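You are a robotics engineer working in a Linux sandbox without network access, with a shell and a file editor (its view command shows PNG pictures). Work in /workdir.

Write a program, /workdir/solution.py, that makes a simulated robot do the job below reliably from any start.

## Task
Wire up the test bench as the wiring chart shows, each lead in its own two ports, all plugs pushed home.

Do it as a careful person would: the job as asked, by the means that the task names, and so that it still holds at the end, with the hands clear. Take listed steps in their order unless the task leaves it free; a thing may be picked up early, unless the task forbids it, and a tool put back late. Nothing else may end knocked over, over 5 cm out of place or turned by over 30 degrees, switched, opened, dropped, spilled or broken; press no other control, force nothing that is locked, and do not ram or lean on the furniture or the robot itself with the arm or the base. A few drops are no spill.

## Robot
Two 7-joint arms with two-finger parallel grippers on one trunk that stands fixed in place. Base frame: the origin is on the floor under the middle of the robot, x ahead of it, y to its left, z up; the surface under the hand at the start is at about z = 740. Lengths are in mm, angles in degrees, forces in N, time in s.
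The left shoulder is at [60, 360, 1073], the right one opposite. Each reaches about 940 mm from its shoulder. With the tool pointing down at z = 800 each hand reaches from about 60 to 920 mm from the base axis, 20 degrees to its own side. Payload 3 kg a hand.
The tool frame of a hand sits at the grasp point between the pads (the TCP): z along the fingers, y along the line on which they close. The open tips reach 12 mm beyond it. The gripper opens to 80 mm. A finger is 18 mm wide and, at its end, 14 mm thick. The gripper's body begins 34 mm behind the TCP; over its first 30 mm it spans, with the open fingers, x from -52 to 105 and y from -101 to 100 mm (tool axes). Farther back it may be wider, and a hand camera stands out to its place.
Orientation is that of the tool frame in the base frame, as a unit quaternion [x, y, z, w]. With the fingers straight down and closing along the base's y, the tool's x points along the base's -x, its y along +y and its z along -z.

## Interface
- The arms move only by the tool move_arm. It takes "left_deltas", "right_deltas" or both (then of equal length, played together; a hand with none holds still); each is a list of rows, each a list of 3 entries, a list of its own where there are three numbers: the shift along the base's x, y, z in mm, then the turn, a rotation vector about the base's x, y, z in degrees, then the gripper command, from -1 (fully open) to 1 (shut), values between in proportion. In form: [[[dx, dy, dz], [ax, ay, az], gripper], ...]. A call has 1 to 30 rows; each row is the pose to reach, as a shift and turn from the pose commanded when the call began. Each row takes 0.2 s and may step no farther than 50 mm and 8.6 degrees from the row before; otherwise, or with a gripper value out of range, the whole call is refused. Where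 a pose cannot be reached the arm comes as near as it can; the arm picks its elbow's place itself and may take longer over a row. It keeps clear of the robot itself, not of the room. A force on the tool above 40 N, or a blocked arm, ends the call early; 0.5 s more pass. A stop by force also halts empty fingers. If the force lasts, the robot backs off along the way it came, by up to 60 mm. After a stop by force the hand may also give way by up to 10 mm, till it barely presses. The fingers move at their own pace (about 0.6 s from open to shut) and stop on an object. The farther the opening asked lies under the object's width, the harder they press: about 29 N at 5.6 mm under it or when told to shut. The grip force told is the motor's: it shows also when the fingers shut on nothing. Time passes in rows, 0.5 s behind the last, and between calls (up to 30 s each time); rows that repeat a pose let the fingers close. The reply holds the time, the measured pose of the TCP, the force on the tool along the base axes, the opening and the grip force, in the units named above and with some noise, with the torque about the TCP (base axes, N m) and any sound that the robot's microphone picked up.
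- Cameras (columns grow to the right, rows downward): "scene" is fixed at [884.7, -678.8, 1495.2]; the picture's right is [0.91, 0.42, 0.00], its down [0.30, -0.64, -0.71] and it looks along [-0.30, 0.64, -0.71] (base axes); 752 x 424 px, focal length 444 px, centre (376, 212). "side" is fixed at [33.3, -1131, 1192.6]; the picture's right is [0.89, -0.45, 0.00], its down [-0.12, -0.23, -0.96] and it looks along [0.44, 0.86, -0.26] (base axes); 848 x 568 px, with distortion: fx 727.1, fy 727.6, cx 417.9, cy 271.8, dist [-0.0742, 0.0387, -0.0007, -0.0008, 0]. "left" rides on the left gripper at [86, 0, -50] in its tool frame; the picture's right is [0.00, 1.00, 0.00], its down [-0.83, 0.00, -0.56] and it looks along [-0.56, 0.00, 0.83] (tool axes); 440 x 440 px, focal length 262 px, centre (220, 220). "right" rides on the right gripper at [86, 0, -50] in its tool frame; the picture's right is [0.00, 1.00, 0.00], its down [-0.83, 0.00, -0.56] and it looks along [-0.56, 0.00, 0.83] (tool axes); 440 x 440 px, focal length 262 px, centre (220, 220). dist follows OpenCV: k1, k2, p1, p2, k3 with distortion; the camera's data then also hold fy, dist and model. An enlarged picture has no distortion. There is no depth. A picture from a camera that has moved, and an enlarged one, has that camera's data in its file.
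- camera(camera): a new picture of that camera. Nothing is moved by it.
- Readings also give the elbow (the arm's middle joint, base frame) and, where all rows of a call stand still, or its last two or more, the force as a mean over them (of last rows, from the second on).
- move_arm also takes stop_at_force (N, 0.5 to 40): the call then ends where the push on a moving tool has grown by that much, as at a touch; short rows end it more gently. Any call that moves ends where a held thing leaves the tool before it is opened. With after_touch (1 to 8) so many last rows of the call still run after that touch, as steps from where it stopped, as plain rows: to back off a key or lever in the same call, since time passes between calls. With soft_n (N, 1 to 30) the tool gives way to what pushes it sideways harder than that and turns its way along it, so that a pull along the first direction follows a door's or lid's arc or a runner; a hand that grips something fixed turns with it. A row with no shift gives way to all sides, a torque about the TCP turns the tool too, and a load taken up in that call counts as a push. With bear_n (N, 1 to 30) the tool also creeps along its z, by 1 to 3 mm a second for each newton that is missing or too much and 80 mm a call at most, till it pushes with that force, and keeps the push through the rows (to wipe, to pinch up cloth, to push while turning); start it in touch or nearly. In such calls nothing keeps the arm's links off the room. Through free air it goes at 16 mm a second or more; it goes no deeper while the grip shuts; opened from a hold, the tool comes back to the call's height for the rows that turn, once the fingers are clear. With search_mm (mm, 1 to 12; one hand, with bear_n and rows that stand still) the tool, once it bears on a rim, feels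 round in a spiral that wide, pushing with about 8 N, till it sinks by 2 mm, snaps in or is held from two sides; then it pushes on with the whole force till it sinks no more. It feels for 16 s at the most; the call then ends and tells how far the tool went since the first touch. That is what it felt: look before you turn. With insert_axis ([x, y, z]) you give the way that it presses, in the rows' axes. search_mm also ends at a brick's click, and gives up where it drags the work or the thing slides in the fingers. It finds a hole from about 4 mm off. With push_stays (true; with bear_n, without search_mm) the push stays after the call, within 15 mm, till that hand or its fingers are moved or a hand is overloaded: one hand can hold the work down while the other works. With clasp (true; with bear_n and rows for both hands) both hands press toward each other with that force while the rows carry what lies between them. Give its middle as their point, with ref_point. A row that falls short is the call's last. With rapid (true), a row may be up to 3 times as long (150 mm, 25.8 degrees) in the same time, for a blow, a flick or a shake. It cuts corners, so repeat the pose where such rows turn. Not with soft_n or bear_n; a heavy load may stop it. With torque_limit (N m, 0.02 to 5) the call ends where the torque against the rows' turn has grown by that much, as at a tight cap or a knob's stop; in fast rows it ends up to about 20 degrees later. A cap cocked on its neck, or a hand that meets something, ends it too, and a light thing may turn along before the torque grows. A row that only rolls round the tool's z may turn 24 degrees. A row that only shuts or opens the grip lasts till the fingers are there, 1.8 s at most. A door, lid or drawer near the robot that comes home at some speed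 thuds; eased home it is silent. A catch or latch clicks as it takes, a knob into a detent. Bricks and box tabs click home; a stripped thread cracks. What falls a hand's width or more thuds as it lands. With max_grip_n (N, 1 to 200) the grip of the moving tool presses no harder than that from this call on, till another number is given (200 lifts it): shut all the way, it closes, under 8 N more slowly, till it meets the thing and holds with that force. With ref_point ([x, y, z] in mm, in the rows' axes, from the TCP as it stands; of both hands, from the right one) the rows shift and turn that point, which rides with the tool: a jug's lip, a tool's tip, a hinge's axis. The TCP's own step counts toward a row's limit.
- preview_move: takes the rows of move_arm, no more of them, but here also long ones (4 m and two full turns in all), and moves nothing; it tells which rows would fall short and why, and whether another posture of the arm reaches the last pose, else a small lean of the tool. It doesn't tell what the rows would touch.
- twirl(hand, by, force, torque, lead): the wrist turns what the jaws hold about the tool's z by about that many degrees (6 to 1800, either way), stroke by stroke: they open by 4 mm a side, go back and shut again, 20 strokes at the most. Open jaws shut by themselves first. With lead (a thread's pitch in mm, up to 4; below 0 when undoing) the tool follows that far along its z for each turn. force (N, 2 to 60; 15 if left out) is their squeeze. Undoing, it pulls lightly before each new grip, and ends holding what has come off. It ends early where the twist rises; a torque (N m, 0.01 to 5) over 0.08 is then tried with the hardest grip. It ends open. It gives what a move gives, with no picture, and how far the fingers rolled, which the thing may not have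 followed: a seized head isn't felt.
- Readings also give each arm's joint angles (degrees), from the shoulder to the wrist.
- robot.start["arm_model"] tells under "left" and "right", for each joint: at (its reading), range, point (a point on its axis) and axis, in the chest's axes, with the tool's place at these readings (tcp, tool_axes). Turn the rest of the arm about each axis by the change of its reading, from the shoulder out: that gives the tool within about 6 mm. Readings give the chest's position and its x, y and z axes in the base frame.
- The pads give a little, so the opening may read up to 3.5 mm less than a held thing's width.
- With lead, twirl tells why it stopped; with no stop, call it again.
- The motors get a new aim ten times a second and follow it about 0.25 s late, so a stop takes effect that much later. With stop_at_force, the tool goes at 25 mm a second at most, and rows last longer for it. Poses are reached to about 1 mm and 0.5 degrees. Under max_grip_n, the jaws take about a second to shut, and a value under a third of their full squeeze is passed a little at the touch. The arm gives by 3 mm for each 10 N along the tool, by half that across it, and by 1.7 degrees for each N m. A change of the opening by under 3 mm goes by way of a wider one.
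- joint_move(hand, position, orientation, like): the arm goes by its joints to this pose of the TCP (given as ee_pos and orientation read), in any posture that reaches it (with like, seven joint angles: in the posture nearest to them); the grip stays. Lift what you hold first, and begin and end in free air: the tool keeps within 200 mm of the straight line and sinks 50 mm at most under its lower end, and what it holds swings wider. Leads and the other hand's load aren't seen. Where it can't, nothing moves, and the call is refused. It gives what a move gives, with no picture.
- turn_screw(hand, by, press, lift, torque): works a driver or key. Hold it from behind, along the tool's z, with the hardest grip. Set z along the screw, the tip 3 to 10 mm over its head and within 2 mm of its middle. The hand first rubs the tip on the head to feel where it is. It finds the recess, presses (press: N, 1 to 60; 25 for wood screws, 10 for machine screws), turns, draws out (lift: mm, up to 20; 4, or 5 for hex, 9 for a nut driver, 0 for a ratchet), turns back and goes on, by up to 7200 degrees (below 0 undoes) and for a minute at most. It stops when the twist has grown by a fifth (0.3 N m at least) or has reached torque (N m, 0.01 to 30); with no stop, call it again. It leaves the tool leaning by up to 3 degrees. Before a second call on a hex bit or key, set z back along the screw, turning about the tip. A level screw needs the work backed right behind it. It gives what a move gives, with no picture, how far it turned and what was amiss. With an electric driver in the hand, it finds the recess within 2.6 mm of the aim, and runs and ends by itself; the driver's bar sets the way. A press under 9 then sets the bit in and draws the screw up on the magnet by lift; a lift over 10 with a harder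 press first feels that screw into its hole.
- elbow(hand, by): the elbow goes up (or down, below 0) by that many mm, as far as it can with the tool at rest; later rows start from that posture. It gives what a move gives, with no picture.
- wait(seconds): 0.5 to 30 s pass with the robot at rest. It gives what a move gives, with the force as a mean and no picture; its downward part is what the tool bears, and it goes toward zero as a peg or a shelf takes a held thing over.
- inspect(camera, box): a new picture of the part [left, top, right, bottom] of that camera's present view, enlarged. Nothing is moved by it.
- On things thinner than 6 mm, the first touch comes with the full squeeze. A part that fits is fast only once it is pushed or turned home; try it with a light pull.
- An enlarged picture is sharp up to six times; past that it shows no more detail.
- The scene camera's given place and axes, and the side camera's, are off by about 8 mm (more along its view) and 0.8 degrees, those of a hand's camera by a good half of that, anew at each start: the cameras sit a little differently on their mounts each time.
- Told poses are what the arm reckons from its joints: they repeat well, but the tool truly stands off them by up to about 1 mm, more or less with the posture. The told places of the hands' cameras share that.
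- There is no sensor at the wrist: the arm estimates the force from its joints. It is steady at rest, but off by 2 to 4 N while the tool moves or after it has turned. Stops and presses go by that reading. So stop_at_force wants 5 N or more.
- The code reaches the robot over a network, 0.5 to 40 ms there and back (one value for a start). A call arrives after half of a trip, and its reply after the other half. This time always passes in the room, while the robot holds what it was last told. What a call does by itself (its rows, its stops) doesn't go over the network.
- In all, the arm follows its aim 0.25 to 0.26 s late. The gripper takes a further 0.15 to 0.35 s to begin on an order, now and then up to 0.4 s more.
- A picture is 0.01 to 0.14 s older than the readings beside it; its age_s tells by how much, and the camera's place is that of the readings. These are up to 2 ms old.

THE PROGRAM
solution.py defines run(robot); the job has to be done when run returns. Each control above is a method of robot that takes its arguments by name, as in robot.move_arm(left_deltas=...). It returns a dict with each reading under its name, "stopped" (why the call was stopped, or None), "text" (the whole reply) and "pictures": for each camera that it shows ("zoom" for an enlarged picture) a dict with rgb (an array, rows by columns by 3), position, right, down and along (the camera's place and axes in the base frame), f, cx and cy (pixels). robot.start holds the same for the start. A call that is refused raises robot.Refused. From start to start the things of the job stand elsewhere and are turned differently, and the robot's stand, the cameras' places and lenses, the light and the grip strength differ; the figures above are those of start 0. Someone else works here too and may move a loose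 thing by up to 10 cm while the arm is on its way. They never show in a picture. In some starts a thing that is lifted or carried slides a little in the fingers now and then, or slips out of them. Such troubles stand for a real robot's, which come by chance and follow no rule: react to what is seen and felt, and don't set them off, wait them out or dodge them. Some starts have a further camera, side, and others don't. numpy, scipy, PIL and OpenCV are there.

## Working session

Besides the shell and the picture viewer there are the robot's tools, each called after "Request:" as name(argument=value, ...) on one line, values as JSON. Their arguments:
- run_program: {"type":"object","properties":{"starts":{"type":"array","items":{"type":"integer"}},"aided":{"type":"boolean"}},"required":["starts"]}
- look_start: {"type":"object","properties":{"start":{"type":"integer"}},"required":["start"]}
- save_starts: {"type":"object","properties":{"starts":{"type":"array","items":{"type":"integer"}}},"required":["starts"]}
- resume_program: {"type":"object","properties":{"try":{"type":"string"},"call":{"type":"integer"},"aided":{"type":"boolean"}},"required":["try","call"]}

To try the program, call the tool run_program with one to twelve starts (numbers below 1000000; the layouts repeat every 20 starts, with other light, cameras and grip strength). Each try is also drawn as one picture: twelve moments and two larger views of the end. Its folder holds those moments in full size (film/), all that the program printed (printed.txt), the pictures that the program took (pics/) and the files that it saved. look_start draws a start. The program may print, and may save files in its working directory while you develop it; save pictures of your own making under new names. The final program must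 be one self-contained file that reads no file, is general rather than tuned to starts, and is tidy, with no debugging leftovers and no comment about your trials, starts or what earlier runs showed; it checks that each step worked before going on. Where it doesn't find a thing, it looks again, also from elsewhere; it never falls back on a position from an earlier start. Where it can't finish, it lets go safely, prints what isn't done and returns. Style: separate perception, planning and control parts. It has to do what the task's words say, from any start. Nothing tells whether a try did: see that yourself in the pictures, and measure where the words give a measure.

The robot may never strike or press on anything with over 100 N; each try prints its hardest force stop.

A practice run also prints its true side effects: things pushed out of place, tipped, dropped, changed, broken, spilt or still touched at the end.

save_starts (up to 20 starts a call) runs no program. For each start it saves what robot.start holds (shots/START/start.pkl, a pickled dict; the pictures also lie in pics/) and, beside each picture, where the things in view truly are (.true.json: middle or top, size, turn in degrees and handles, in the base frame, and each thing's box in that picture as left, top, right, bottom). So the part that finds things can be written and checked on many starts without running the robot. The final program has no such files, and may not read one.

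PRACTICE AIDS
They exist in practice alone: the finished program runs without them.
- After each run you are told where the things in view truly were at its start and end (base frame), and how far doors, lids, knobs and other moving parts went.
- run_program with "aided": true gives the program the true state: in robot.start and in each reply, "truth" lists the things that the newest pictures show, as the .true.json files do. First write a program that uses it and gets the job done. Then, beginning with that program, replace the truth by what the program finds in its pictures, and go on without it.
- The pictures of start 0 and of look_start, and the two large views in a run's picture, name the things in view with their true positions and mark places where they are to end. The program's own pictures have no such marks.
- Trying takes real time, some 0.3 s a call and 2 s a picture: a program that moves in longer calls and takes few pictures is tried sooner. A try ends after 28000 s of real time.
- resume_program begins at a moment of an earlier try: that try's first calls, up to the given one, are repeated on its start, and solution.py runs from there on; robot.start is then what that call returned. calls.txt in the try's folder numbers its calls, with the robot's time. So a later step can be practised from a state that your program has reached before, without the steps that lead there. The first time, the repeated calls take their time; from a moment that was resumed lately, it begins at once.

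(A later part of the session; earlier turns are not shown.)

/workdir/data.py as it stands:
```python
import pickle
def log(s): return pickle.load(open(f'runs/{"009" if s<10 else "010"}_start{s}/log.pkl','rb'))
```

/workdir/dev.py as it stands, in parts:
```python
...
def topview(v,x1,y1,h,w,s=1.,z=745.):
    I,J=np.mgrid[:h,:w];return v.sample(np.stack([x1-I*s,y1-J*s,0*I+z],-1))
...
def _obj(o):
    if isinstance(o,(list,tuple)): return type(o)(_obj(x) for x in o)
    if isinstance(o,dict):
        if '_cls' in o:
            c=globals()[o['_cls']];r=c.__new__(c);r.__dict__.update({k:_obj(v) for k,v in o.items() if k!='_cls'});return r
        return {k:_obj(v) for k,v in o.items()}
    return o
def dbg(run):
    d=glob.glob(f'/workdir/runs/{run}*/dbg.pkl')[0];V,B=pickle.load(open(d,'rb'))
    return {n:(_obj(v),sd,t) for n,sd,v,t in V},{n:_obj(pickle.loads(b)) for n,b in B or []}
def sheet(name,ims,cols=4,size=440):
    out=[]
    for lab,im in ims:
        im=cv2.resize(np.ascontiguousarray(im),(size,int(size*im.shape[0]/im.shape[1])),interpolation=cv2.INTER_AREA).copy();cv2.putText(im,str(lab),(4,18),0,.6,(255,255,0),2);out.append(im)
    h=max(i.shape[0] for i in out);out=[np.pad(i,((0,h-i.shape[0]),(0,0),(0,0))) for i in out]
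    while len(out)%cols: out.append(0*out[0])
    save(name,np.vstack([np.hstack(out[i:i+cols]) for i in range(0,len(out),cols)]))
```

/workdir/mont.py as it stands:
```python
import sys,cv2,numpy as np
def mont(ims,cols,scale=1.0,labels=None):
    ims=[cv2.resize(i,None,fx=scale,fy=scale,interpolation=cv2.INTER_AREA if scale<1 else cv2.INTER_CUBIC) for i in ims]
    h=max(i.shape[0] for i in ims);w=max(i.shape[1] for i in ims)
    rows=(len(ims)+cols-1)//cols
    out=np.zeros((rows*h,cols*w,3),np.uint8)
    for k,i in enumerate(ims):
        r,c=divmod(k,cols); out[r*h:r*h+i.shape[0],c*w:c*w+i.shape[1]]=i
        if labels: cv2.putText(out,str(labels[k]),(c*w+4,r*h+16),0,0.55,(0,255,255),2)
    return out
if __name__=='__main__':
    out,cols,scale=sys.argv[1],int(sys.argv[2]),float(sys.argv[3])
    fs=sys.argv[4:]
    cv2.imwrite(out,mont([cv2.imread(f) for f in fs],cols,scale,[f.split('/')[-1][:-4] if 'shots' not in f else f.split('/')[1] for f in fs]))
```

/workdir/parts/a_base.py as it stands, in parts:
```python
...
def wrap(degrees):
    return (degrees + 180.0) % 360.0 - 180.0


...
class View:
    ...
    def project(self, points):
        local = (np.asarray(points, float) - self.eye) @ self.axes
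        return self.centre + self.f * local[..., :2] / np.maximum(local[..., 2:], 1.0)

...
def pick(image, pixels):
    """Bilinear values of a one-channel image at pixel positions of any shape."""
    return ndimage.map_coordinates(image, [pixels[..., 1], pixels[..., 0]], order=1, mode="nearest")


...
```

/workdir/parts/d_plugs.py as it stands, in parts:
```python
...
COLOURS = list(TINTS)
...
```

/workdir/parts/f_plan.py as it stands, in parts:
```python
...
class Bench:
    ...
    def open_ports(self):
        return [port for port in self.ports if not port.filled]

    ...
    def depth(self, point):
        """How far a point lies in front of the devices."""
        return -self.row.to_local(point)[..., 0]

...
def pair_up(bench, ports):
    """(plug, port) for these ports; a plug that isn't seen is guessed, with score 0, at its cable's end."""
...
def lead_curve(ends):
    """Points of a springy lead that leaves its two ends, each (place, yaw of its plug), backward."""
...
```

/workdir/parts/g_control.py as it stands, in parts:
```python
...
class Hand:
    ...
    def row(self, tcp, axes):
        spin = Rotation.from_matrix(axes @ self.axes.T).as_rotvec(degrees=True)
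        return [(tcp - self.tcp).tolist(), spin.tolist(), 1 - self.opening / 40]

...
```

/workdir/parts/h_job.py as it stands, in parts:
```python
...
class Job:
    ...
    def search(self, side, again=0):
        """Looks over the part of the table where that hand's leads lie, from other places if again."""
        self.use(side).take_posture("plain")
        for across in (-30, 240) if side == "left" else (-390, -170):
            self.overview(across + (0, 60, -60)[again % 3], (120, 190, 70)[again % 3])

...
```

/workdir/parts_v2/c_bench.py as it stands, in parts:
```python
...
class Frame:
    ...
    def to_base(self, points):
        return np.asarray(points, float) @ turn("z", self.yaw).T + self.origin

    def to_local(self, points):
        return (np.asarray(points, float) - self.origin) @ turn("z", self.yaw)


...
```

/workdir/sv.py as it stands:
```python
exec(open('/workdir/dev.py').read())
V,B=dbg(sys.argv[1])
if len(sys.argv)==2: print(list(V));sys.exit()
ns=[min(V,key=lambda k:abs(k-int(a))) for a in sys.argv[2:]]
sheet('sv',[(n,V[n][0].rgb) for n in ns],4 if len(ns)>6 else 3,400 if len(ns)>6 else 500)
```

```bash
cd /workdir && cat > lg.py <<'EOF'
import re,sys
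# one line per step
run=sys.argv[1];lo=int(sys.argv[2]) if len(sys.argv)>2 else 0;hi=int(sys.argv[3]) if len(sys.argv)>3 else 9999
out=[];cur=None
for l in open(f'/workdir/runs/{run}/log.txt'):
    m=re.match(r'\[(\d+) t(\d+)\]\s+(.*)',l)
    if not m: continue
    n=int(m[1]);t=re.sub(r'\s+',' ',m[3]).replace('[ ','[').replace(' ]',']');t=re.sub(r'(\d)\.\d*(?=[ \]])',r'\1',t) if not t.startswith(('close_on','press_home','measure','STEP','close_look')) else t
    def xy(s): return ','.join(str(round(float(v))) for v in s.split())
    if t.startswith('STEP'):
        k=re.match(r'STEP (.*) (plain|leaning) (\w+)/(\w) \[(.*?)\] (-?\d+) s([\d.]+) try (\d+) (awk)?',t)
        cur=[n,f"{n} {k[1].split()[-1]} {k[3][:3]}{k[4]} {xy(k[5])} {k[6]}° s{k[7][1:]} #{k[8]}{' awk' if k[9] else ''}"];out.append(cur);continue
    if cur is None: continue
    if t.startswith('close_look'):
        k=re.match(r'close_look (\w+)/(\w) \[(.*?)\] (-?\d+) s([\d.]+)',t);z=re.search(r'true \[(.*?)\] yaw(-?\d+) tilt(\d+)',t)
        cur[1]+=f" |{n} "+(f"{k[2]} {xy(k[3])} {k[4]}° s{k[5][1:]}" if k else 'NONE')+(f" (z{z[1].split(',')[2].strip()[:3]} {z[2]}°)" if z else '')
    elif t.startswith('close_on'):
        k=re.match(r'close_on (\w+) (\S+) (\w+) tilt(\d+) lead([\d.]+) floor(-?[\d.]+) gap([\d.]+) skew(-?\d+) at \[(.*?)\] shut(\S+)',t)
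        cur[1]+=f" |{'OK' if k[1]=='True' else 'no'} {'cable@'+xy(k[9]) if k[2]=='cable' else k[3][0]+k[4]+' l'+k[5]} f{k[6]} w{k[10]}"
    elif t.startswith('press_home'):
        k=re.match(r'press_home .* (True|False) off (\[.*\]) w(\S+)',t);cur[1]+=' |IN' if k[1]=='True' else f' |FAIL {k[2]} w{k[3]}'
    elif t.startswith('lay_down'): cur[1]+=' |laid '+xy(t[10:-1]).rsplit(',',1)[0]
    elif t.startswith('measure'):
        bad=[f'{a}:{b}' for a,b in re.findall(r"\('(.*?)', (\S+?)\)",t) if b=='None' or float(b)>2];cur[1]+=f' |m{n}'+(' '+' '.join(bad) if bad else '')
    elif t.startswith('~'):
        if 'snap' in t: continue
        if 'heard' in t: cur[1]+=f" |{n} "+re.search(r'heard: [^|]*',t)[0].upper()
        elif 'out of reach' in t: cur[1]+=f' |{n} short'+('' if 'stretched' in t else ' '+t[t.find('(row'):][8:40])
        elif 'went' in t: cur[1]+=f" |{n} went"+re.search(r'\[.*?\]',t)[0]
        elif 'preview' in t: cur[1]+=' |unreachable'
        elif 'passed its limit' in t: cur[1]+=f' |{n} FORCE'+re.search(r'at (\d+)',t)[1]
        else: cur[1]+=f' |{n} '+t[11:70]
    elif t.startswith(('RESULT','search','REFUSED')): cur[1]+=f' |{n} '+t[:60]
good=0
for n,t in out:
    if not lo<=n<=hi: continue
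    if re.fullmatch(r'[^|]*#0 \|[^|]*\|OK [^|]*\|IN',re.sub(r' \|\d+ short(?= \||$)','',t)) and len(sys.argv)<5: print(t.split()[0]+':'+t.split()[1],end=' ');good=1
    else: print(('\n' if good else '')+t);good=0
print()
EOF
python3 lg.py 014_start23; python3 lg.py 014_start24
```

```text
41:+ 58:IN- 77:- 92:IN+ 109:LO 124:HI 139:1 155:B 170:C 185:A 
200 2 grea 560,-123 32° s.51 #0 |202 a 562,-122 34° s.80 |OK p0 l6 f1.1 w15.3 |laid 627,-112
213 2 grea 622,-114 38° s.60 #1 |215 a 622,-114 34° s.83 |OK p0 l13.5 f1.2 w15.0 |IN
228 3 oraa 691,-142 15° s.72 #0 |230 a 691,-142 13° s.87 |OK cable@567,-171 f0.6 w2.0 |laid 512,-282
241 3 oraa 606,-208 49° s.70 #1 |243 a 606,-207 49° s.91 |OK p0 l13.5 f4.6 w15.0 |IN
256:V 
277 COM blua 699,174 -47° s.79 #0 |281 a 707,180 -26° s.93 (z747 -23°) |OK cable@618,178 f0.6 w3.1 |285 HEARD: POP |laid 561,77 |m294 |m296 tester HI:None |m300 |m303 |m305
305 HI yela 608,167 73° s.80 #2 |308 a 608,168 73° s.92 (z746 73°) |OK cable@572,42 f0.6 w1.4 |314 stopped in row 7 (left hand): the force on the tool changed |laid 583,-19
319 HI yela 611,127 90° s.79 #3 |321 a 610,128 88° s.91 (z747 88°) |OK cable@596,11 f0.5 w1.4 |laid 509,74
332 COM blua 649,165 24° s.84 #1 |334 a 648,165 24° s.90 (z746 24°) |OK p20 l6 f2.8 w9.5 |laid 639,96
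345 COM blua 643,102 -13° s.87 #2 |347 a 643,101 -13° s.94 (z746 -12°) |OK l45 l19.0 f0.5 w9.5 |IN
365 HI yela 704,-42 31° s.00 #4 |368 short |369 NONE (z783 176°)
371 HI yela 692,48 60° s.44 #5 |373 a 722,38 26° s.54 (z783 176°)
375 HI yela 722,38 26° s.54 #6 |377 a 719,53 36° s.50 (z783 176°)
379 HI yela 719,53 36° s.50 #7 |381 a 719,53 36° s.50 (z783 176°)
383 HI yela 719,53 36° s.50 #8 |385 a 719,53 36° s.50 (z783 176°)
387 HI yela 719,53 36° s.50 #9 |389 a 719,53 36° s.50 (z783 176°)
391 HI yela 719,53 36° s.50 #10 |393 a 719,53 36° s.50 (z783 176°)
395 HI yela 719,53 36° s.50 #11 |397 a 719,53 36° s.50 (z783 176°)
399 HI yela 719,53 36° s.50 #12 |401 a 719,53 36° s.50 (z783 176°)
403 HI yela 719,53 36° s.50 #13 |405 a 719,53 36° s.50 (z783 176°) |m409 |m411 |m413 |m416 |m418 |418 RESULT filled 13 attempts 31 real1149

41:+ 58:IN+ 75:LO 90:HI 105:1 121:2 136:B 151:A 166:3 181:C 
196 IN- blaa 647,384 -177° s.48 #0 |199 a 650,385 -2° s.85 (z745 0°) |OK p0 l28 f3.7 w12.4 |203 HEARD: POP |laid 674,335 |m212 supply +:None |m216 |m219 |m221
221 + reda 762,377 78° s.75 #2 |224 a 762,377 78° s.75 (z745 78°) |OK cable@650,334 f3.1 w4.0 |laid 578,376
235 IN- blaa 601,341 -66° s.70 #1 |239 a 597,344 -66° s.75 (z746 114°) |OK l40 l21.5 f0.5 w10.0 |IN
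252:- 
267 + reda 747,378 43° s.80 #3 |271 a 750,378 45° s.90 (z746 45°) |274 FORCE40 |OK cable@702,344 f0.2 w3.6 |276 HEARD: POP |laid 562,298 |m284 |m286 tester IN-:None tester HI:8.0 |OK p10 l14.5 f1.7 w9.6 |m299 |m301
301 + reda 632,291 -6° s.79 #4 |306 a 630,290 -8° s.84 (z746 -9°) |OK l40 l18.5 f1.0 w9.6 |IN
319 IN- blaa 605,233 -66° s.62 #3 |323 a 608,232 -64° s.80 (z746 -63°) |OK p0 l13 f1.6 w9.6 |laid 690,311
334:V 
354 COM blua 725,134 6° s.85 #0 |358 a 725,134 6° s.85 (z746 7°) |OK cable@654,119 f0.8 w2.4 |laid 567,146
369 COM blua 646,145 2° s.89 #1 |373 a 644,144 2° s.91 (z746 2°) |OK l45 l19.0 f1.6 w10.0 |IN
389 IN- blaa 676,287 -15° s.75 #4 |393 a 680,288 -15° s.90 (z745 -16°) |OK p0 l13 f4.8 w9.6 |laid 689,338
404 IN- blaa 683,323 -2° s.78 #5 |406 a 684,323 -4° s.89 (z745 -5°) |OK p0 l6 f1.0 w10.0 |laid 686,362
417 IN- blaa 681,356 17° s.72 #6 |421 a 678,356 19° s.76 (z746 19°) |OK l40 l18.5 f1.2 w10.0 |IN |m438 |m440 |441 short |m442 |m445 |m447 |447 RESULT filled 14 attempts 26 real1196
```

```bash
cd /workdir && python3 sv.py 014_start23 258 277 281 305 365 373 && cp v/sv.png v/sv1.png && python3 sv.py 014_start24 41 196 199 221 267 271 && cp v/sv.png v/sv2.png; python3 lg.py 014_start25 | cut -c1-230; python3 lg.py 014_start29 | cut -c1-200 | head -24
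```

```text
41:LO 56:HI 71:- 88:+ 103:IN+ 120:2 136:B 151:3 166:C 
181 IN- blaa 660,306 17° s.74 #0 |184 a 660,306 19° s.84 (z746 17°) |OK cable@623,332 f-0.3 w1.4 |188 HEARD: POP |laid 611,273 |m197 supply -:None |m201 |m204 |m206
206 IN- blaa 663,292 13° s.74 #1 |209 a 665,296 17° s.86 (z746 -164°) |OK p20 l21 f4.6 w9.4 |laid 623,237
220 - blaa 645,234 -13° s.72 #2 |224 a 644,233 -13° s.82 (z745 166°) |OK l40 l18.5 f0.7 w9.7 |IN
237 IN- blaa 701,112 -36° s.79 #2 |241 a 698,113 -36° s.77 (z745 143°) |OK cable@655,142 f3.7 w2.5 |laid 587,211
252 A whic 674,-168 0° s.79 #0 |255 c 673,-169 0° s.91 (z743 1°) |OK p0 l16.5 f4.2 w11.2 |260 HEARD: POP |IN |m270 |m272 charger 2:7.5 |OK p0 l13.5 f0.7 w14.8 |m283 |m285
285:1 
301 IN- blaa 638,213 9° s.74 #3 |306 a 637,213 11° s.79 (z746 -164°) |OK l40 l18.5 f0.3 w10.1 |IN
319 V yela 624,-81 -21° s.81 #0 |321 a 621,-83 -21° s.84 (z746 -20°) |unreachable
324 V yela 622,-82 -21° s.75 #1 awk |328 a 622,-82 -19° s.86 (z746 -20°) |OK p0 l13 f0.9 w9.7 |laid 639,-41
339 COM blua 624,45 -13° s.87 #0 |341 a 625,44 -13° s.93 (z746 -13°) |OK p0 l13 f4.4 w9.7 |laid 639,4
352 V yela 639,-40 -11° s.77 #2 |356 a 639,-41 -11° s.86 (z746 -10°) |OK l45 l19.0 f1.5 w9.7 |IN
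372 COM blua 640,4 -17° s.80 #1 |376 a 642,3 -17° s.89 (z746 -17°) |OK p0 l6 f0.3 w9.7 |laid 576,13 |386 FORCE55
387 COM blua 574,7 -28° s.89 #2 |388 HEARD: POP, POP, THUD  |391 a 576,6 -66° s.87 (z746 -66°) |OK p0 l13 f1.5 w9.4 |laid 608,-22 |m406 |m408 tester HI:None |411 short |m412 meter V:None |m417 charger 2:8.0 charger 3:2.5 |OK p0 l1
427 HI yela 672,177 -13° s.76 #2 |430 NONE (z761 0°)
432 HI yela 705,234 56° s.72 #3 |434 NONE (z781 -30°)
436 HI yela 605,251 -79° s.87 #4 |438 NONE (z746 166°)
440 COM blua 602,-37 -54° s.86 #3 |444 a 601,-38 -54° s.88 (z746 -54°) |OK l45 l19.0 f0.6 w9.4 |453 went[-0.4, 0.2, -12] |456 went[0.4, 0.4, -4] |FAIL [-19.9 -1.7 0.2] w9.7 |laid 588,-29 |466 RESULT timeout

41:- 58:+ 73:IN- 88:IN+ 105:LO 120:HI 135:B 151:1 166:2 181:A 196:3 211:C 226:V 
247 COM blua 534,-13 -6° s.79 #0 |251 a 535,-12 -6° s.88 (z746 -5°) |OK p0 l6 f-0.2 w9.8 |laid 494,47 |261 FORCE56
262 COM blua 491,45 -4° s.89 #1 |263 HEARD: POP  |264 FORCE50 |265 short the arm can't take that pose fro |266 HEARD: POP |268 a 492,44 -4° s.90 (z746 -3°) |OK l45 l19.0 f1.2 w9.5 |IN |m288 |m290 test
301 HI yela 594,218 107° s.48 #2 |304 a 593,202 -88° s.84 (z755 27°)
306 HI yela 593,202 -88° s.84 #3 |308 a 593,211 94° s.86 (z755 27°)
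310 HI yela 593,211 94° s.86 #4 |312 a 593,211 96° s.86 (z755 27°)
314 HI yela 593,211 96° s.86 #5 |316 a 593,211 94° s.86 (z755 27°)
318 HI yela 593,211 94° s.86 #6 |320 a 593,211 94° s.86 (z755 27°)
322 HI yela 593,211 94° s.86 #7 |324 a 593,202 -88° s.84 (z755 27°)
326 HI yela 593,202 -88° s.84 #8 |328 a 593,202 -88° s.84 (z755 27°)
330 HI yela 593,202 -88° s.84 #9 |332 a 593,202 -88° s.84 (z755 27°)
334 HI yela 593,202 -88° s.84 #10 |336 a 593,202 -88° s.84 (z755 27°)
338 HI yela 593,202 -88° s.84 #11 |340 a 593,202 -88° s.84 (z755 27°)
342 HI yela 593,202 -88° s.84 #12 |344 a 593,212 94° s.86 (z755 27°)
346 HI yela 593,212 94° s.86 #13 |348 a 592,212 96° s.86 (z755 27°)
350 V yela 592,212 96° s.86 #2 |352 a 592,212 96° s.87 (z755 27°)
354 V yela 592,212 96° s.87 #3 |356 a 593,203 -88° s.84 (z755 27°)
358 V yela 593,203 -88° s.84 #4 |360 a 592,211 94° s.86 (z755 27°)
362 V yela 592,211 94° s.86 #5 |364 a 593,212 94° s.87 (z755 27°)
366 V yela 593,212 94° s.87 #6 |368 a 593,211 94° s.86 (z755 27°)
370 V yela 593,211 94° s.86 #7 |372 a 593,211 96° s.86 (z755 27°)
374 V yela 593,211 96° s.86 #8 |376 a 593,202 -84° s.84 (z755 27°)
378 V yela 593,202 -84° s.84 #9 |380 a 593,202 -84° s.84 (z755 27°)
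382 V yela 593,202 -84° s.84 #10 |384 a 592,212 94° s.85 (z755 27°)
```

View /workdir/v/sv1.png

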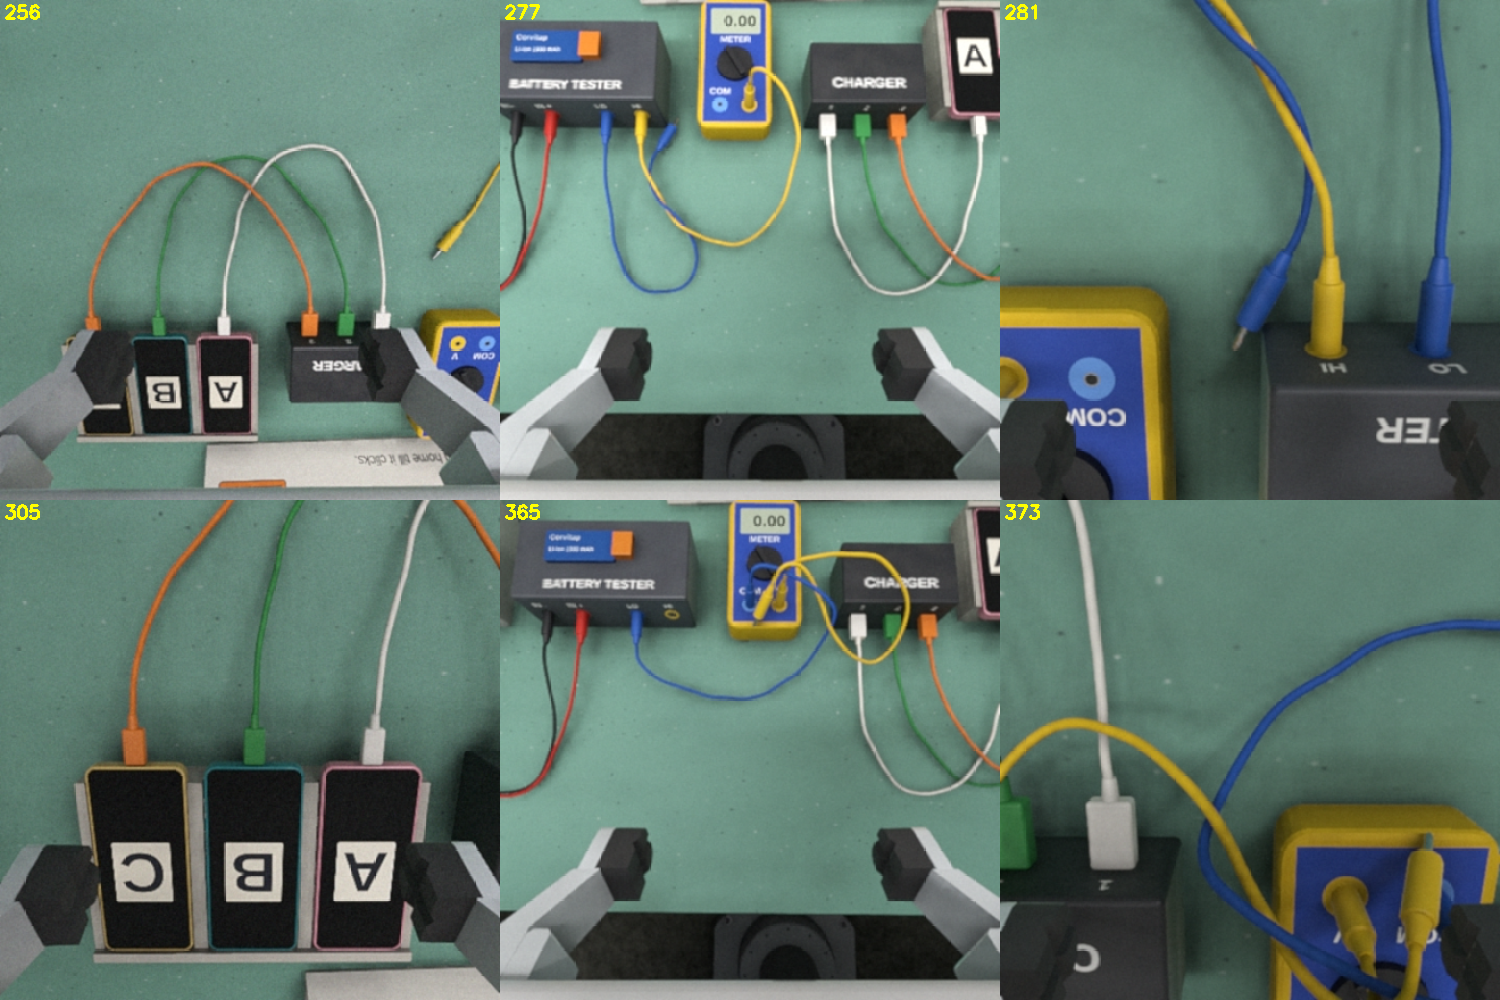

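View /workdir/v/sv2.png

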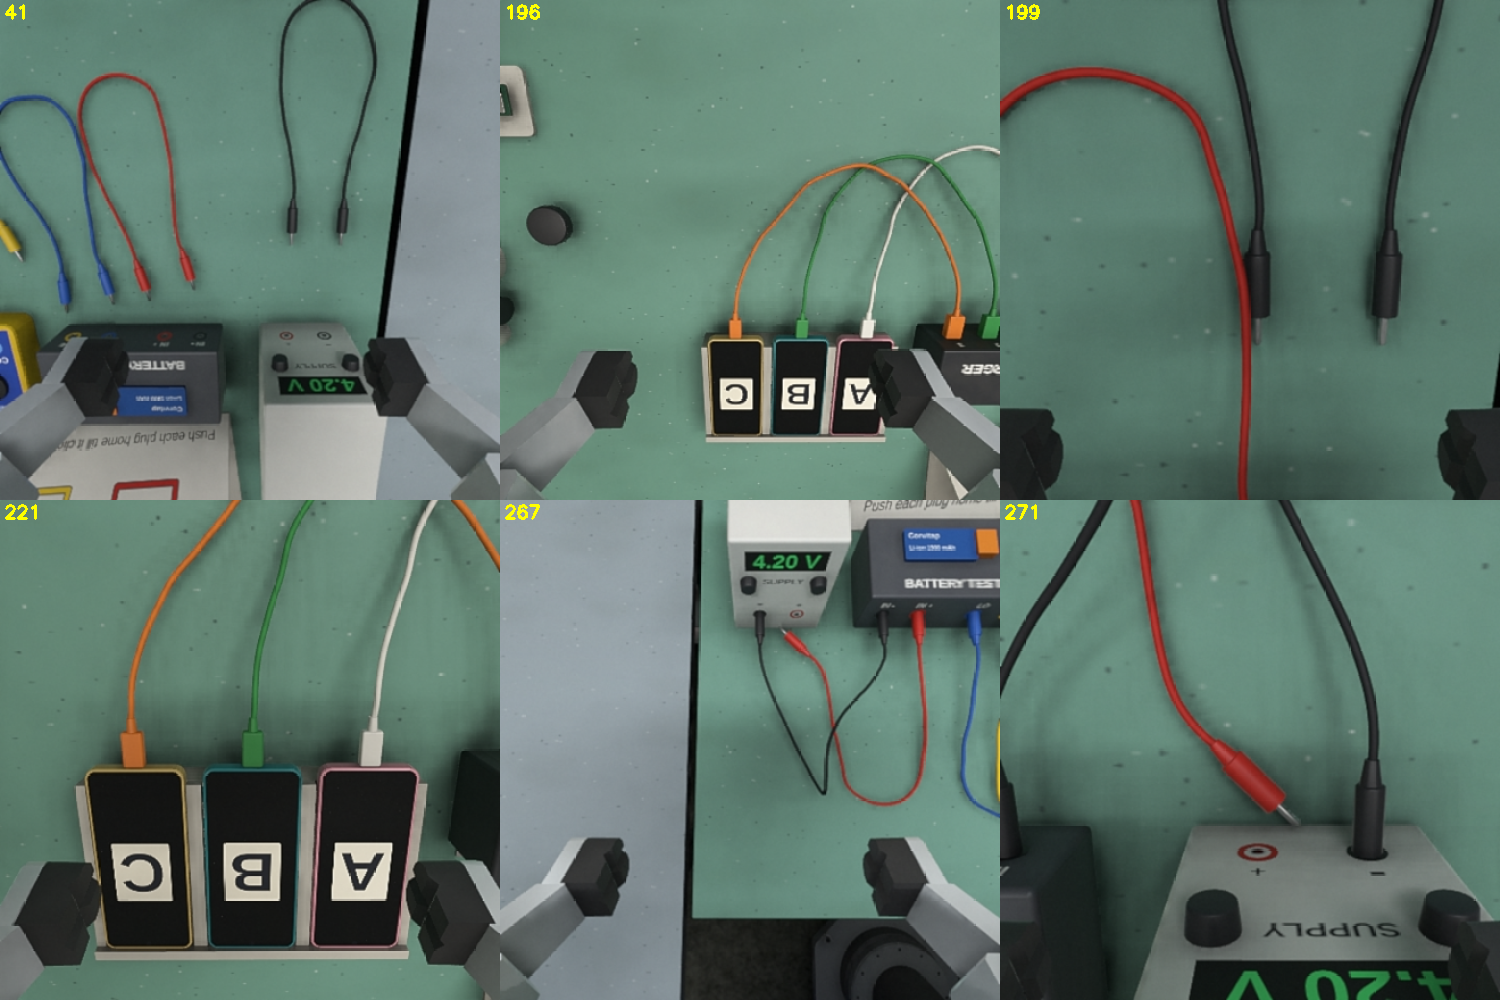

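```bash
cd /workdir && cat > t22.py <<'EOF'
exec(open('/workdir/dev.py').read())
import re
ims=[]
for r in ['014_start25','014_start29','014_start22','014_start26','014_start30','014_start31','014_start35','013_start18']:
    V,B=dbg(r);L=open(f'runs/{r}/log.txt').read()
    n=int(re.search(r'\[(\d+) t\d+\] unroll',L)[1]);k=min(x for x in V if x>n);b=B[max(B)];o=b.row.origin
    im=topview(V[k][0],o[0]+70,o[1]+170,380,380,1.,745.).copy()
    for d in range(0,301,50): cv2.line(im,(0,70+d),(8,70+d),(255,0,255),1)
    cv2.circle(im,(int(o[1]+170-V[k][0].eye[1]),int(o[0]+70-V[k][0].eye[0])),3,(255,0,255),-1)
    ims.append((f'{r[4:]} {k}',im))
sheet('a',ims,4,400)
EOF
python3 t22.py; python3 - <<'EOF'
import cv2,glob,numpy as np
ims=[cv2.imread(sorted(glob.glob(f'/workdir/runs/014_start{s}/film/*'))[-1]) for s in (26,30)]
print([i.shape for i in ims])
EOF
```

```text
[(400, 640, 3), (400, 640, 3)]
```

View /workdir/v/a.png

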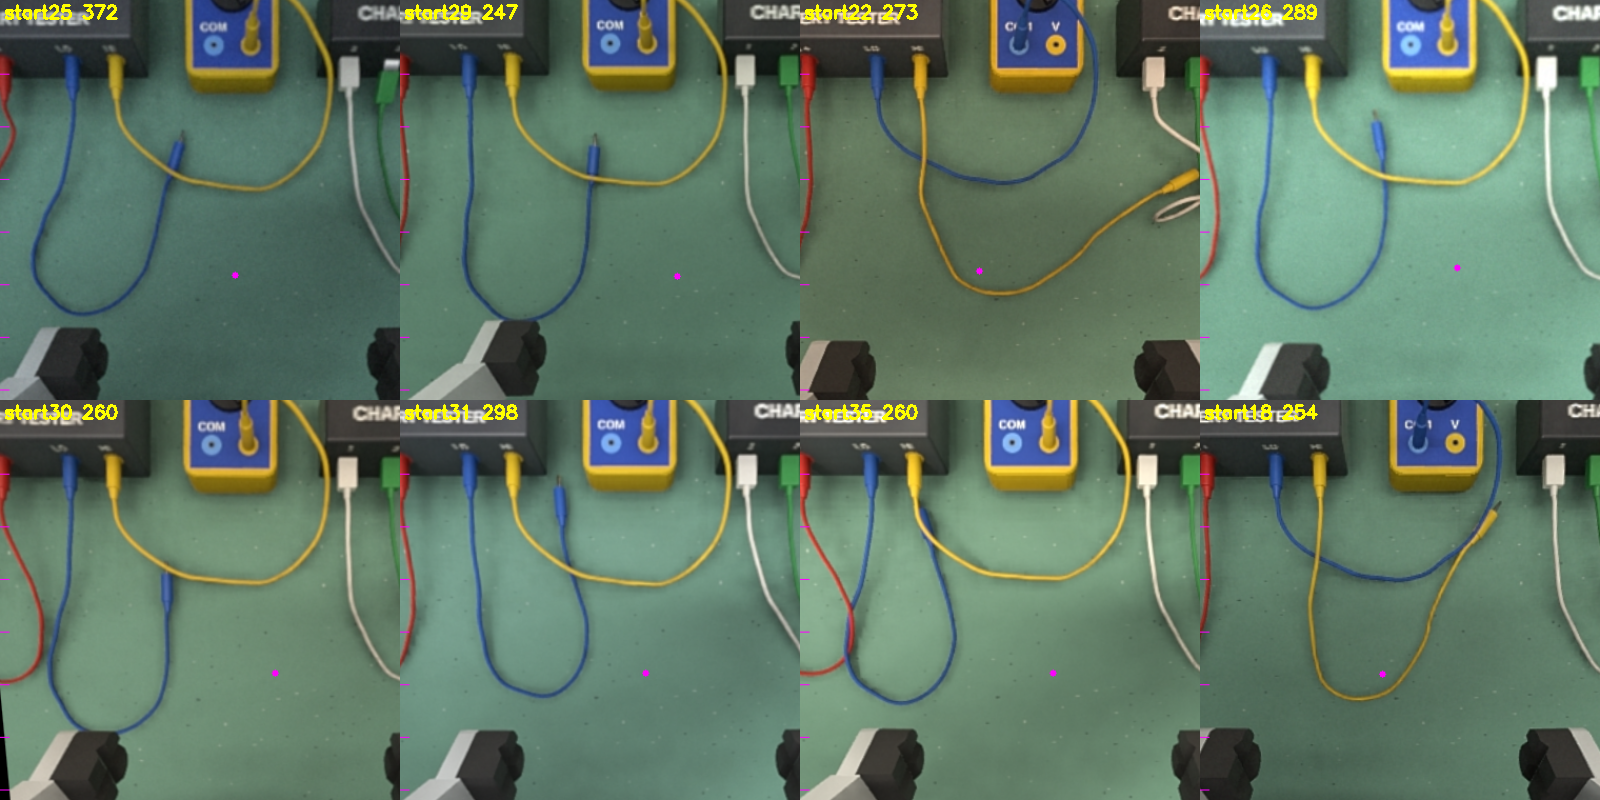

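```bash
cd /workdir && cat > t23.py <<'EOF'
exec(open('/workdir/dev.py').read())
R=[]
for d in sorted(glob.glob('runs/01[34]_*/dbg.pkl')):
    B0=pickle.load(open(d,'rb'))[1] or []
    Bs=[_obj(pickle.loads(b)) for n,b in B0]
    for a,b in zip(Bs,Bs[1:]):
        new=[q for p,q in zip(a.ports,b.ports) if q.filled and not p.filled]
        if len(new)!=1: continue
        port=new[0];c=port.colour;L=[p for p in a.loose if p.colour==c];M=[p for p in b.loose if p.colour==c]
        if len(L)!=2 or len(M)!=1: continue
        mv=[m for m in pair_up(a,a.open_ports()) if m[1].name==port.name][0][0];o=[p for p in L if p is not mv][0]
        R.append([*(port.place-12*port.axes[:,0]-mv.centre)[:2],mv.yaw,*(o.centre-mv.centre)[:2],*(M[0].centre-o.centre)[:2],wrap(M[0].yaw-o.yaw),a.depth(o.centre),a.depth(M[0].centre),COLOURS.index(c)])
R=np.array(R);pickle.dump(R,open('drag.pkl','wb'));R=R[np.hypot(R[:,5],R[:,6]).argsort()]
print(len(R),np.percentile(np.hypot(R[:,5],R[:,6]),[25,50,75,90]));print('move dx dy, yaw | other rel | other moved dx dy dyaw | depth before after, colour');print(R[::-1][:60:2].round().astype(int))
EOF
python3 t23.py; cat > t24.py <<'EOF'
exec(open('/workdir/dev.py').read())
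for r,a,b,c in (('014_start29',247,251,'yellow'),('014_start25',372,376,'yellow'),('013_start18',254,258,'blue')):
    V,B=dbg(r);bn=B[max(B)];vs=[V[min(V,key=lambda k:abs(k-n))][0] for n in (a,b)]
    g=np.stack(np.meshgrid(np.arange(-130,30,2.),np.arange(-170,100,2.),np.arange(742,900,2.),indexing='ij'),-1).reshape(-1,3)
    P=bn.row.to_base(g);ok=np.ones(len(g),bool)
    for v in vs:
        f=v.rgb.astype(np.float32)+8;m=(np.log(f[...,0]/f[...,2])>0.8) if c=='yellow' else (np.log(f[...,2]/f[...,1])>0.35)
        ok&=pick(m.astype(np.float32),v.project(P))>0.4
    g=g[ok];print(r,[v.eye-bn.row.origin for v in vs])
    for d in range(120,20,-15):
        s=g[(np.abs(-g[:,0]-d)<1.5)&(g[:,1]<-40)];print(d,np.unique((s[:,1:]/6).round()*6,axis=0).astype(int).tolist()[:8])
EOF
python3 t24.py
```

```text
113 [1.22 2.16 3.99 6.57]
move dx dy, yaw | other rel | other moved dx dy dyaw | depth before after, colour
[[ 156  -52  -66   47  113    7  -11   52  122  115    0]
 [ 147   26   32   23  -42   12    1  -23  136  124    0]
 [  81   89  -17  -26  -35    5   10  -28  119  114    1]
 [ 116   21   19   13  -50    8   -4  -15  115  108    2]
 [  97  109   24   20  -49    7    2  -48   89   82    3]
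 [ 135 -106   12   -8   50    3   -6   31  154  151    4]
 [ 105   82   23   15  -51    6   -2  -44  104   97    3]
 [ 143  106   30   -9  -90    6    2  -63  164  158    6]
 [ 119   -9   19   14  -50    5   -3    0  118  112    2]
 [ 118  121   23  -37  -75    6    0  -64  167  161    6]
 [  87  112   26    9  -47    5    0  -35   90   85    3]
 [ 120  102    0   -2  -51    4   -2  -37  134  130    1]
 [ 151 -123   -2   -1   52    4   -2   51  164  160    4]
 [ 148 -106    8   -8   52    3    3   39  168  165    4]
 [  24   94    4    5  -51   -4    0  -13   31   35    1]
 [  84   51   11   10  -50    3   -2  -17   86   83    2]
 [  97  187  -19  -16  -49    2    3  -31  125  123    6]
 [  68  -52    0   -1  108   -3   -1    9   82   85    0]
 [  45  102    8    5  -51    3    0  -23   52   49    3]
 [ 134  -44   13   -5   43    0    3    6  151  151    0]
 [  60  -52  -19   16   49    3    1   -5   57   54    1]
 [  36  119   13   12  -50    1    2  -28   36   35    1]
 [ 125  -32  -26   23   46    1   -2   18  113  112    5]
 [ 135  193  -30  -25  -45    2    1  -34  172  170    6]
 [  30 -102  -30   24   45   -2    1   -2   17   19    6]
 [  34 -151    0   -2   53    1   -2   22   47   47    4]
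 [ 132  -69   21  -20   48    1   -2    3  163  162    5]
 [  39  201  -15  -15  -49    2   -1  -13   66   64    6]
 [  85   61   40   31  -41    2   -1    9   66   64    5]
 [  46  -26  -21    8  -64    1    2    2   50   49    2]]
014_start29 [array([-192.92,  -93.19, 1081.12]), array([-145.18,  -10.81,  941.04])]
120 [[-108, 864], [-42, 816]]
105 [[-114, 822], [-78, 750], [-72, 744], [-72, 750], [-66, 744], [-66, 750], [-60, 744], [-60, 750]]
90 [[-114, 774], [-114, 780], [-108, 744], [-108, 750]]
75 [[-48, 858], [-48, 864], [-42, 870], [-42, 876]]
60 [[-60, 834], [-60, 840], [-54, 834], [-54, 840], [-54, 846], [-54, 852], [-48, 834], [-48, 858]]
45 [[-66, 804], [-66, 810], [-66, 816], [-66, 822], [-66, 828], [-60, 804], [-60, 810], [-60, 816]]
30 [[-78, 774], [-78, 780], [-78, 786], [-78, 792], [-78, 798], [-72, 774], [-72, 780], [-72, 786]]
014_start25 [array([-191.77,  -53.33, 1066.82]), array([-136.38,    2.53,  928.13])]
120 []
105 []
90 []
75 []
60 [[-42, 828]]
45 [[-60, 798], [-54, 798], [-54, 804], [-54, 810], [-48, 798], [-48, 804], [-48, 810], [-48, 816]]
30 [[-72, 768], [-72, 774], [-66, 768], [-66, 774], [-66, 780], [-60, 768], [-60, 774], [-60, 780]]
013_start18 [array([-190.48,   -3.95, 1067.42]), array([-108.64, -100.8 ,  928.31])]
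120 []
105 [[-60, 846], [-60, 864], [-54, 816], [-54, 822], [-54, 828], [-54, 834], [-54, 840], [-48, 804]]
90 [[-60, 768], [-54, 744], [-54, 750], [-54, 756], [-54, 762], [-48, 744]]
75 [[-72, 744], [-72, 750], [-72, 756], [-66, 744], [-66, 750]]
60 [[-90, 750], [-84, 750], [-84, 756], [-78, 852], [-78, 858], [-72, 858], [-72, 864], [-72, 870]]
45 [[-96, 750], [-96, 756], [-96, 762], [-96, 768], [-84, 828], [-84, 834], [-84, 840], [-78, 846]]
30 [[-102, 768], [-102, 774], [-102, 780], [-90, 816], [-90, 822], [-84, 822], [-84, 828], [-84, 834]]
```

```bash
cd /workdir && for s in 22 26 30 31 35; do python3 lg.py 014_start$s | cut -c1-200; done; python3 lg.py 014_start28 | cut -c1-200 | head -22
```

```text
41:- 58:IN- 73:+ 88:IN+ 105:LO 120:2 136:1 151:B 166:3 181:A 196:C 
211 HI yela 500,-137 37° s.68 #0 |214 a 501,-137 47° s.77 (z745 48°) |OK cable@427,-210 f0.2 w1.8 |laid 435,-82
225 HI yela 509,-178 -42° s.54 #1 |227 a 505,-173 -38° s.71 (z748 -36°) |OK cable@481,-154 f0.3 w2.3 |laid 498,-112
238 HI yela 530,-115 -4° s.84 #2 |240 a 529,-115 -2° s.91 (z746 -3°) |OK p0 l13.5 f0.4 w9.9 |IN
253:COM 
273 V yela 518,-194 -64° s.83 #1 |277 a 518,-193 -62° s.89 (z746 -62°) |OK cable@486,-138 f0.5 w2.2 |laid 434,-115
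288 V yela 493,-130 -39° s.79 #2 |292 a 492,-130 -39° s.85 (z746 -39°) |OK l45 l19.0 f0.9 w9.9 |IN |m312 |m314 |m316 |m319 |m321 |321 RESULT filled 14 attempts 18 real951

41:- 58:IN- 
73 + reda 641,264 0° s.81 #0 |77 a 641,265 0° s.90 (z746 0°) |OK cable@611,264 f0.9 w1.7 |laid 557,313
88:LO 103:3 119:1 
134 2 grea 660,-264 -34° s.70 #0 |136 a 660,-264 -34° s.70 |OK cable@577,-201 f0.8 w1.5 |laid 485,-218
147 2 grea 587,-233 -8° s.61 #1 |149 a 587,-234 -8° s.84 |OK p0 l13.5 f0.7 w15.0 |IN
162:C 177:B 192:A 
207 HI yela 528,23 0° s.85 #0 |210 a 528,24 0° s.91 (z745 -2°) |OK p0 l13.5 f4.5 w9.7 |218 went[3.0, -0.4, 1] |IN
226 IN+ reda 643,213 0° s.85 #0 |228 a 642,213 0° s.92 (z746 0°) |OK cable@611,213 f0.7 w1.5 |laid 538,202
239 IN+ reda 568,203 0° s.81 #1 |241 a 568,204 2° s.91 (z745 2°) |OK p20 l16.0 f0.8 w9.5 |IN
254 + reda 588,314 11° s.83 #1 |258 a 588,314 13° s.89 (z746 11°) |OK l40 l18.5 f0.8 w9.9 |IN
271:V 
289 COM blua 609,50 9° s.83 #0 |291 a 609,50 9° s.87 (z746 10°) |OK l45 l19.0 f1.0 w9.5 |IN |m311 |m313 |m315 |m318 |m320 |320 RESULT filled 14 attempts 17 real904

41:LO 56:IN+ 71:1 87:A 102:2 117:B 132:3 147:C 162:HI 178:IN- 195:- 
210 + reda 683,305 -26° s.89 #0 |214 a 683,305 -26° s.89 (z746 -26°) |OK cable@646,323 f0.9 w2.4 |laid 598,364
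225 + reda 641,375 8° s.78 #1 |229 a 639,372 6° s.84 (z746 6°) |OK l40 l18.5 f0.5 w10.1 |IN
242:V 
260 COM blua 610,110 0° s.87 #0 |262 a 609,111 0° s.92 (z746 1°) |OK l45 l19.0 f0.7 w10.1 |IN |m282 |m284 |m286 |m289 |m291 |291 RESULT filled 14 attempts 15 real848

41:- 58:+ 
73 IN- blaa 655,257 -9° s.64 #0 |75 a 654,258 -9° s.77 (z746 -9°) |no l40 l18.5 f3.1 w9.4
83 IN- blaa 655,258 -10° s.65 #1 awk |87 a 655,257 -9° s.80 (z746 -9°) |OK p20 l13 f3.9 w9.4 |laid 630,217
98:IN+ 113:LO 
128 IN- blaa 639,216 -19° s.80 #2 |132 a 640,216 -19° s.82 (z746 -18°) |OK l40 l18.5 f0.5 w9.4 |IN
145:C 163:B 178:2 193:3 208:A 
223 1 whia 689,-94 -8° s.73 #0 |225 a 689,-94 -8° s.73 (z744 22°) |228 stopped in row 7 (right hand): the force on the tool change |no p0 l16.5 f8.1 w11.5
234 1 whia 689,-94 -8° s.73 #1 awk |236 a 689,-94 -8° s.73 (z744 24°) |OK cable@646,-121 f0.0 w1.8 |laid 600,-197
247 1 whia 638,-169 38° s.83 #2 |249 a 637,-169 36° s.85 (z744 36°) |OK p0 l13.5 f0.9 w15.0 |IN
262:HI 278:V 
298 COM blua 690,18 4° s.87 #0 |302 a 690,17 4° s.88 (z746 4°) |OK p20 l28 f0.6 w9.1 |311 HEARD: POP |laid 555,34 |m315 |m317 tester HI:None |320 short |m321 |m324 |m326
326 HI yela 664,59 15° s.81 #2 |329 a 665,58 13° s.91 (z746 13°) |OK p10 l14.5 f1.4 w9.4 |IN
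342 COM blua 594,22 -13° s.77 #1 |344 a 594,22 -13° s.87 (z746 -13°) |OK cable@550,32 f0.5 w1.8 |laid 573,-7
355 COM blua 620,-10 -9° s.85 #2 |359 a 620,-11 -9° s.89 (z746 -10°) |OK l45 l19.0 f1.5 w9.4 |IN |m379 |m381 |382 short |m383 |m386 |m388 |388 RESULT filled 14 attempts 22 real1048

41:- 58:+ 73:IN+ 90:LO 105:HI 120:2 136:3 151:C 166:B 181:A 196:1 
211 IN- blaa 607,240 -4° s.74 #0 |214 a 609,241 -2° s.80 (z746 -3°) |OK cable@562,244 f0.0 w1.5 |220 stopped in row 6 (left hand): the force on the tool changed |laid 588,202
225 IN- blaa 637,210 0° s.73 #1 |229 a 638,210 0° s.81 (z746 1°) |OK l40 l18.5 f1.4 w9.9 |IN
242:V 
260 COM blua 670,52 17° s.50 #0 |262 a 670,52 17° s.50 (z746 17°) |OK cable@610,35 f0.7 w2.3 |laid 515,74
275 COM blua 577,62 -6° s.85 #1 |279 a 578,61 -6° s.89 (z746 -6°) |OK l45 l19.0 f0.8 w9.9 |IN |m299 |m301 |302 short |m303 |m306 |m308 |308 RESULT filled 14 attempts 16 real887

41:IN+ 56:LO 
71 IN- blaa 567,402 -11° s.75 #0 |73 REFUSED joint_move it found no way there; nothing moved |77 a 569,402 -11° s.76 (z746 -9°) |OK l40 l18.5 f1.7 w9.2 |IN
90:+ 105:- 120:A 138:3 153:C 
168 2 grea 654,-183 7° s.72 #0 |170 a 654,-183 7° s.72 |172 stopped in row 7 (right hand): the force on the tool change |OK cable@619,-188 f3.7 w2.4 |laid 553,-134
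182:B 197:1 
212 2 grea 589,-143 -3° s.63 #1 |214 a 591,-145 -8° s.72 |OK cable@462,-170 f0.5 w1.6 |laid 465,-258
225:HI 
241 2 grea 544,-146 -6° s.00 #2 |244 a 540,-148 38° s.64 |OK cable@468,-234 f0.2 w1.6 |laid 459,-221
255 2 grea 519,-129 43° s.00 #3 |257 a 523,-132 47° s.57 |OK cable@467,-207 f0.4 w1.9 |laid 456,-202
268 2 grea 497,-149 37° s.54 #4 |270 a 494,-150 43° s.79 |OK p0 l13.5 f5.0 w14.6 |IN
283:V 
304 COM blua 642,147 15° s.89 #0 |306 a 642,147 15° s.89 (z746 12°) |OK l45 l22.0 f0.7 w9.7 |IN |m326 |m328 |m330 |m333 |m335 phone A:8.0
337 A whic 646,-166 -9° s.88 #2 |339 c 643,-165 -9° s.93 (z768 -8°) |342 stopped in row 7 (right hand): the force on the tool change |no p20 l19.0 f9.5 w9.7
348 A whic 641,-166 -10° s.88 #3 awk |350 c 638,-166 -8° s.94 (z769 -7°) |no p0 l21 f0.8 w0.0
358 A whic 641,-166 -8° s.85 #4 awk |360 c 637,-166 -8° s.93 (z769 -7°) |no cable@598,-158 f-0.1 w0.0
368 A whic 642,-166 -10° s.87 #5 awk |370 c 637,-165 -8° s.94 (z769 -7°) |no cable@572,-142 f1.2 w0.0
378 A whic 642,-167 -9° s.88 #6 awk |380 c 637,-166 -8° s.93 (z769 -7°) |382 stopped in row 6 (right hand): the force on the tool change |OK cable@554,-129 f3.3 w2.4 |laid 494,-160 |391 HEARD: POP, PO
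411 B grec 636,-250 4° s.57 #2 |414 c 632,-236 0° s.63 |417 stopped in row 5 (right hand): the force on the tool change |no p0 l13.5 f12.4 w2.4
423 3 oraa 582,-114 32° s.80 #2 |425 a 584,-114 34° s.90 |OK p0 l13.5 f0.4 w15.1 |IN
438 B grec 630,-251 0° s.58 #3 awk |440 c 629,-237 -2° s.66 |442 stopped in row 5 (right hand): the force on the tool change |OK p0 l13 f12.1 w12.2 |446 stopped in row 4 (right hand): the held thing l
451 C orac 628,-309 -15° s.65 #2 |453 c 626,-303 -15° s.77 |456 stopped in row 5 (right hand): the force on the tool change |no p0 l13.5 f13.8 w12.2
462 C orac 626,-304 -15° s.62 #3 awk |464 c 624,-304 -15° s.78 |466 stopped in row 5 (right hand): the force on the tool change |OK p0 l13 f12.6 w12.2 |470 stopped in row 4 (right hand): the held thin
```

```bash
cd /workdir && cat > t25.py <<'EOF'
exec(open('/workdir/dev.py').read())
D=[]
for d in sorted(glob.glob('runs/01[34]_*/dbg.pkl')):
    B0=pickle.load(open(d,'rb'))[1] or []
    Bs=[_obj(pickle.loads(b)) for n,b in B0]
    for a,b in zip(Bs,Bs[1:]):
        new=[q for p,q in zip(a.ports,b.ports) if q.filled and not p.filled]
        if len(new)!=1 or new[0].upright: continue
        port=new[0];c=port.colour;L=[p for p in a.loose if p.colour==c];M=[p for p in b.loose if p.colour==c]
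        F=[p for p in b.ports if p.filled and p.colour==c]
        if any(p.upright for p in F): continue
        if len(F)==2: ends=[(p.place,None) for p in F]
        elif len(L)==2 and len(M)==1: o=min(L,key=lambda p:np.linalg.norm(p.centre-M[0].centre));ends=[(port.place,None),(o.centre,o.yaw)]
        else: continue
        D.append((d[5:-8],c,[(b.row.to_local(p),y) for p,y in ends],b.row.to_local(b.leads[c]),M[0].yaw if M else 0,b.row.to_local(a.leads[c])))
pickle.dump(D,open('curves.pkl','wb'));print(len(D))
EOF
python3 t25.py; cat > t26.py <<'EOF'
exec(open('/workdir/dev.py').read())
D=pickle.load(open('curves.pkl','rb'));ims=[];E=[]
def pred(ends): return lead_curve([(p-(15,0,0),0.) if y is None else (p,y) for p,y in ends])
for r,c,ends,obs,y2,old in D:
    cur=pred(ends);e=np.percentile(cKDTree(obs[:,:2]).query(cur[6:-6,:2])[0],90);E.append((e,ends[1][1] is None))
    im=np.full((290,290,3),255,np.uint8);y0=(ends[0][0][1]+ends[1][0][1])/2
    def px(p): return np.c_[145-(p[:,1]-y0),10-p[:,0]].round().astype(int)
    for P,col in ((old,(200,200,200)),(obs,(0,0,0))):
        u=px(P);u=u[((u>=0)&(u<290)).all(1)];im[u[:,1],u[:,0]]=col
    cv2.polylines(im,[px(cur)],False,(255,0,0));ims.append((f'{c} {e:.0f}',im))
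E=np.array(E)
for k in (0,1): print(k,np.percentile(E[E[:,1]==k,0],[25,50,75,90,97]))
sheet('a',[('',i) for l,i in ims[3::6]][:32],8,200)
EOF
python3 t26.py
```

```text
194
0 [21.49 31.21 45.49 60.58 74.12]
1 [ 7.59 10.74 14.06 31.47 57.14]
```

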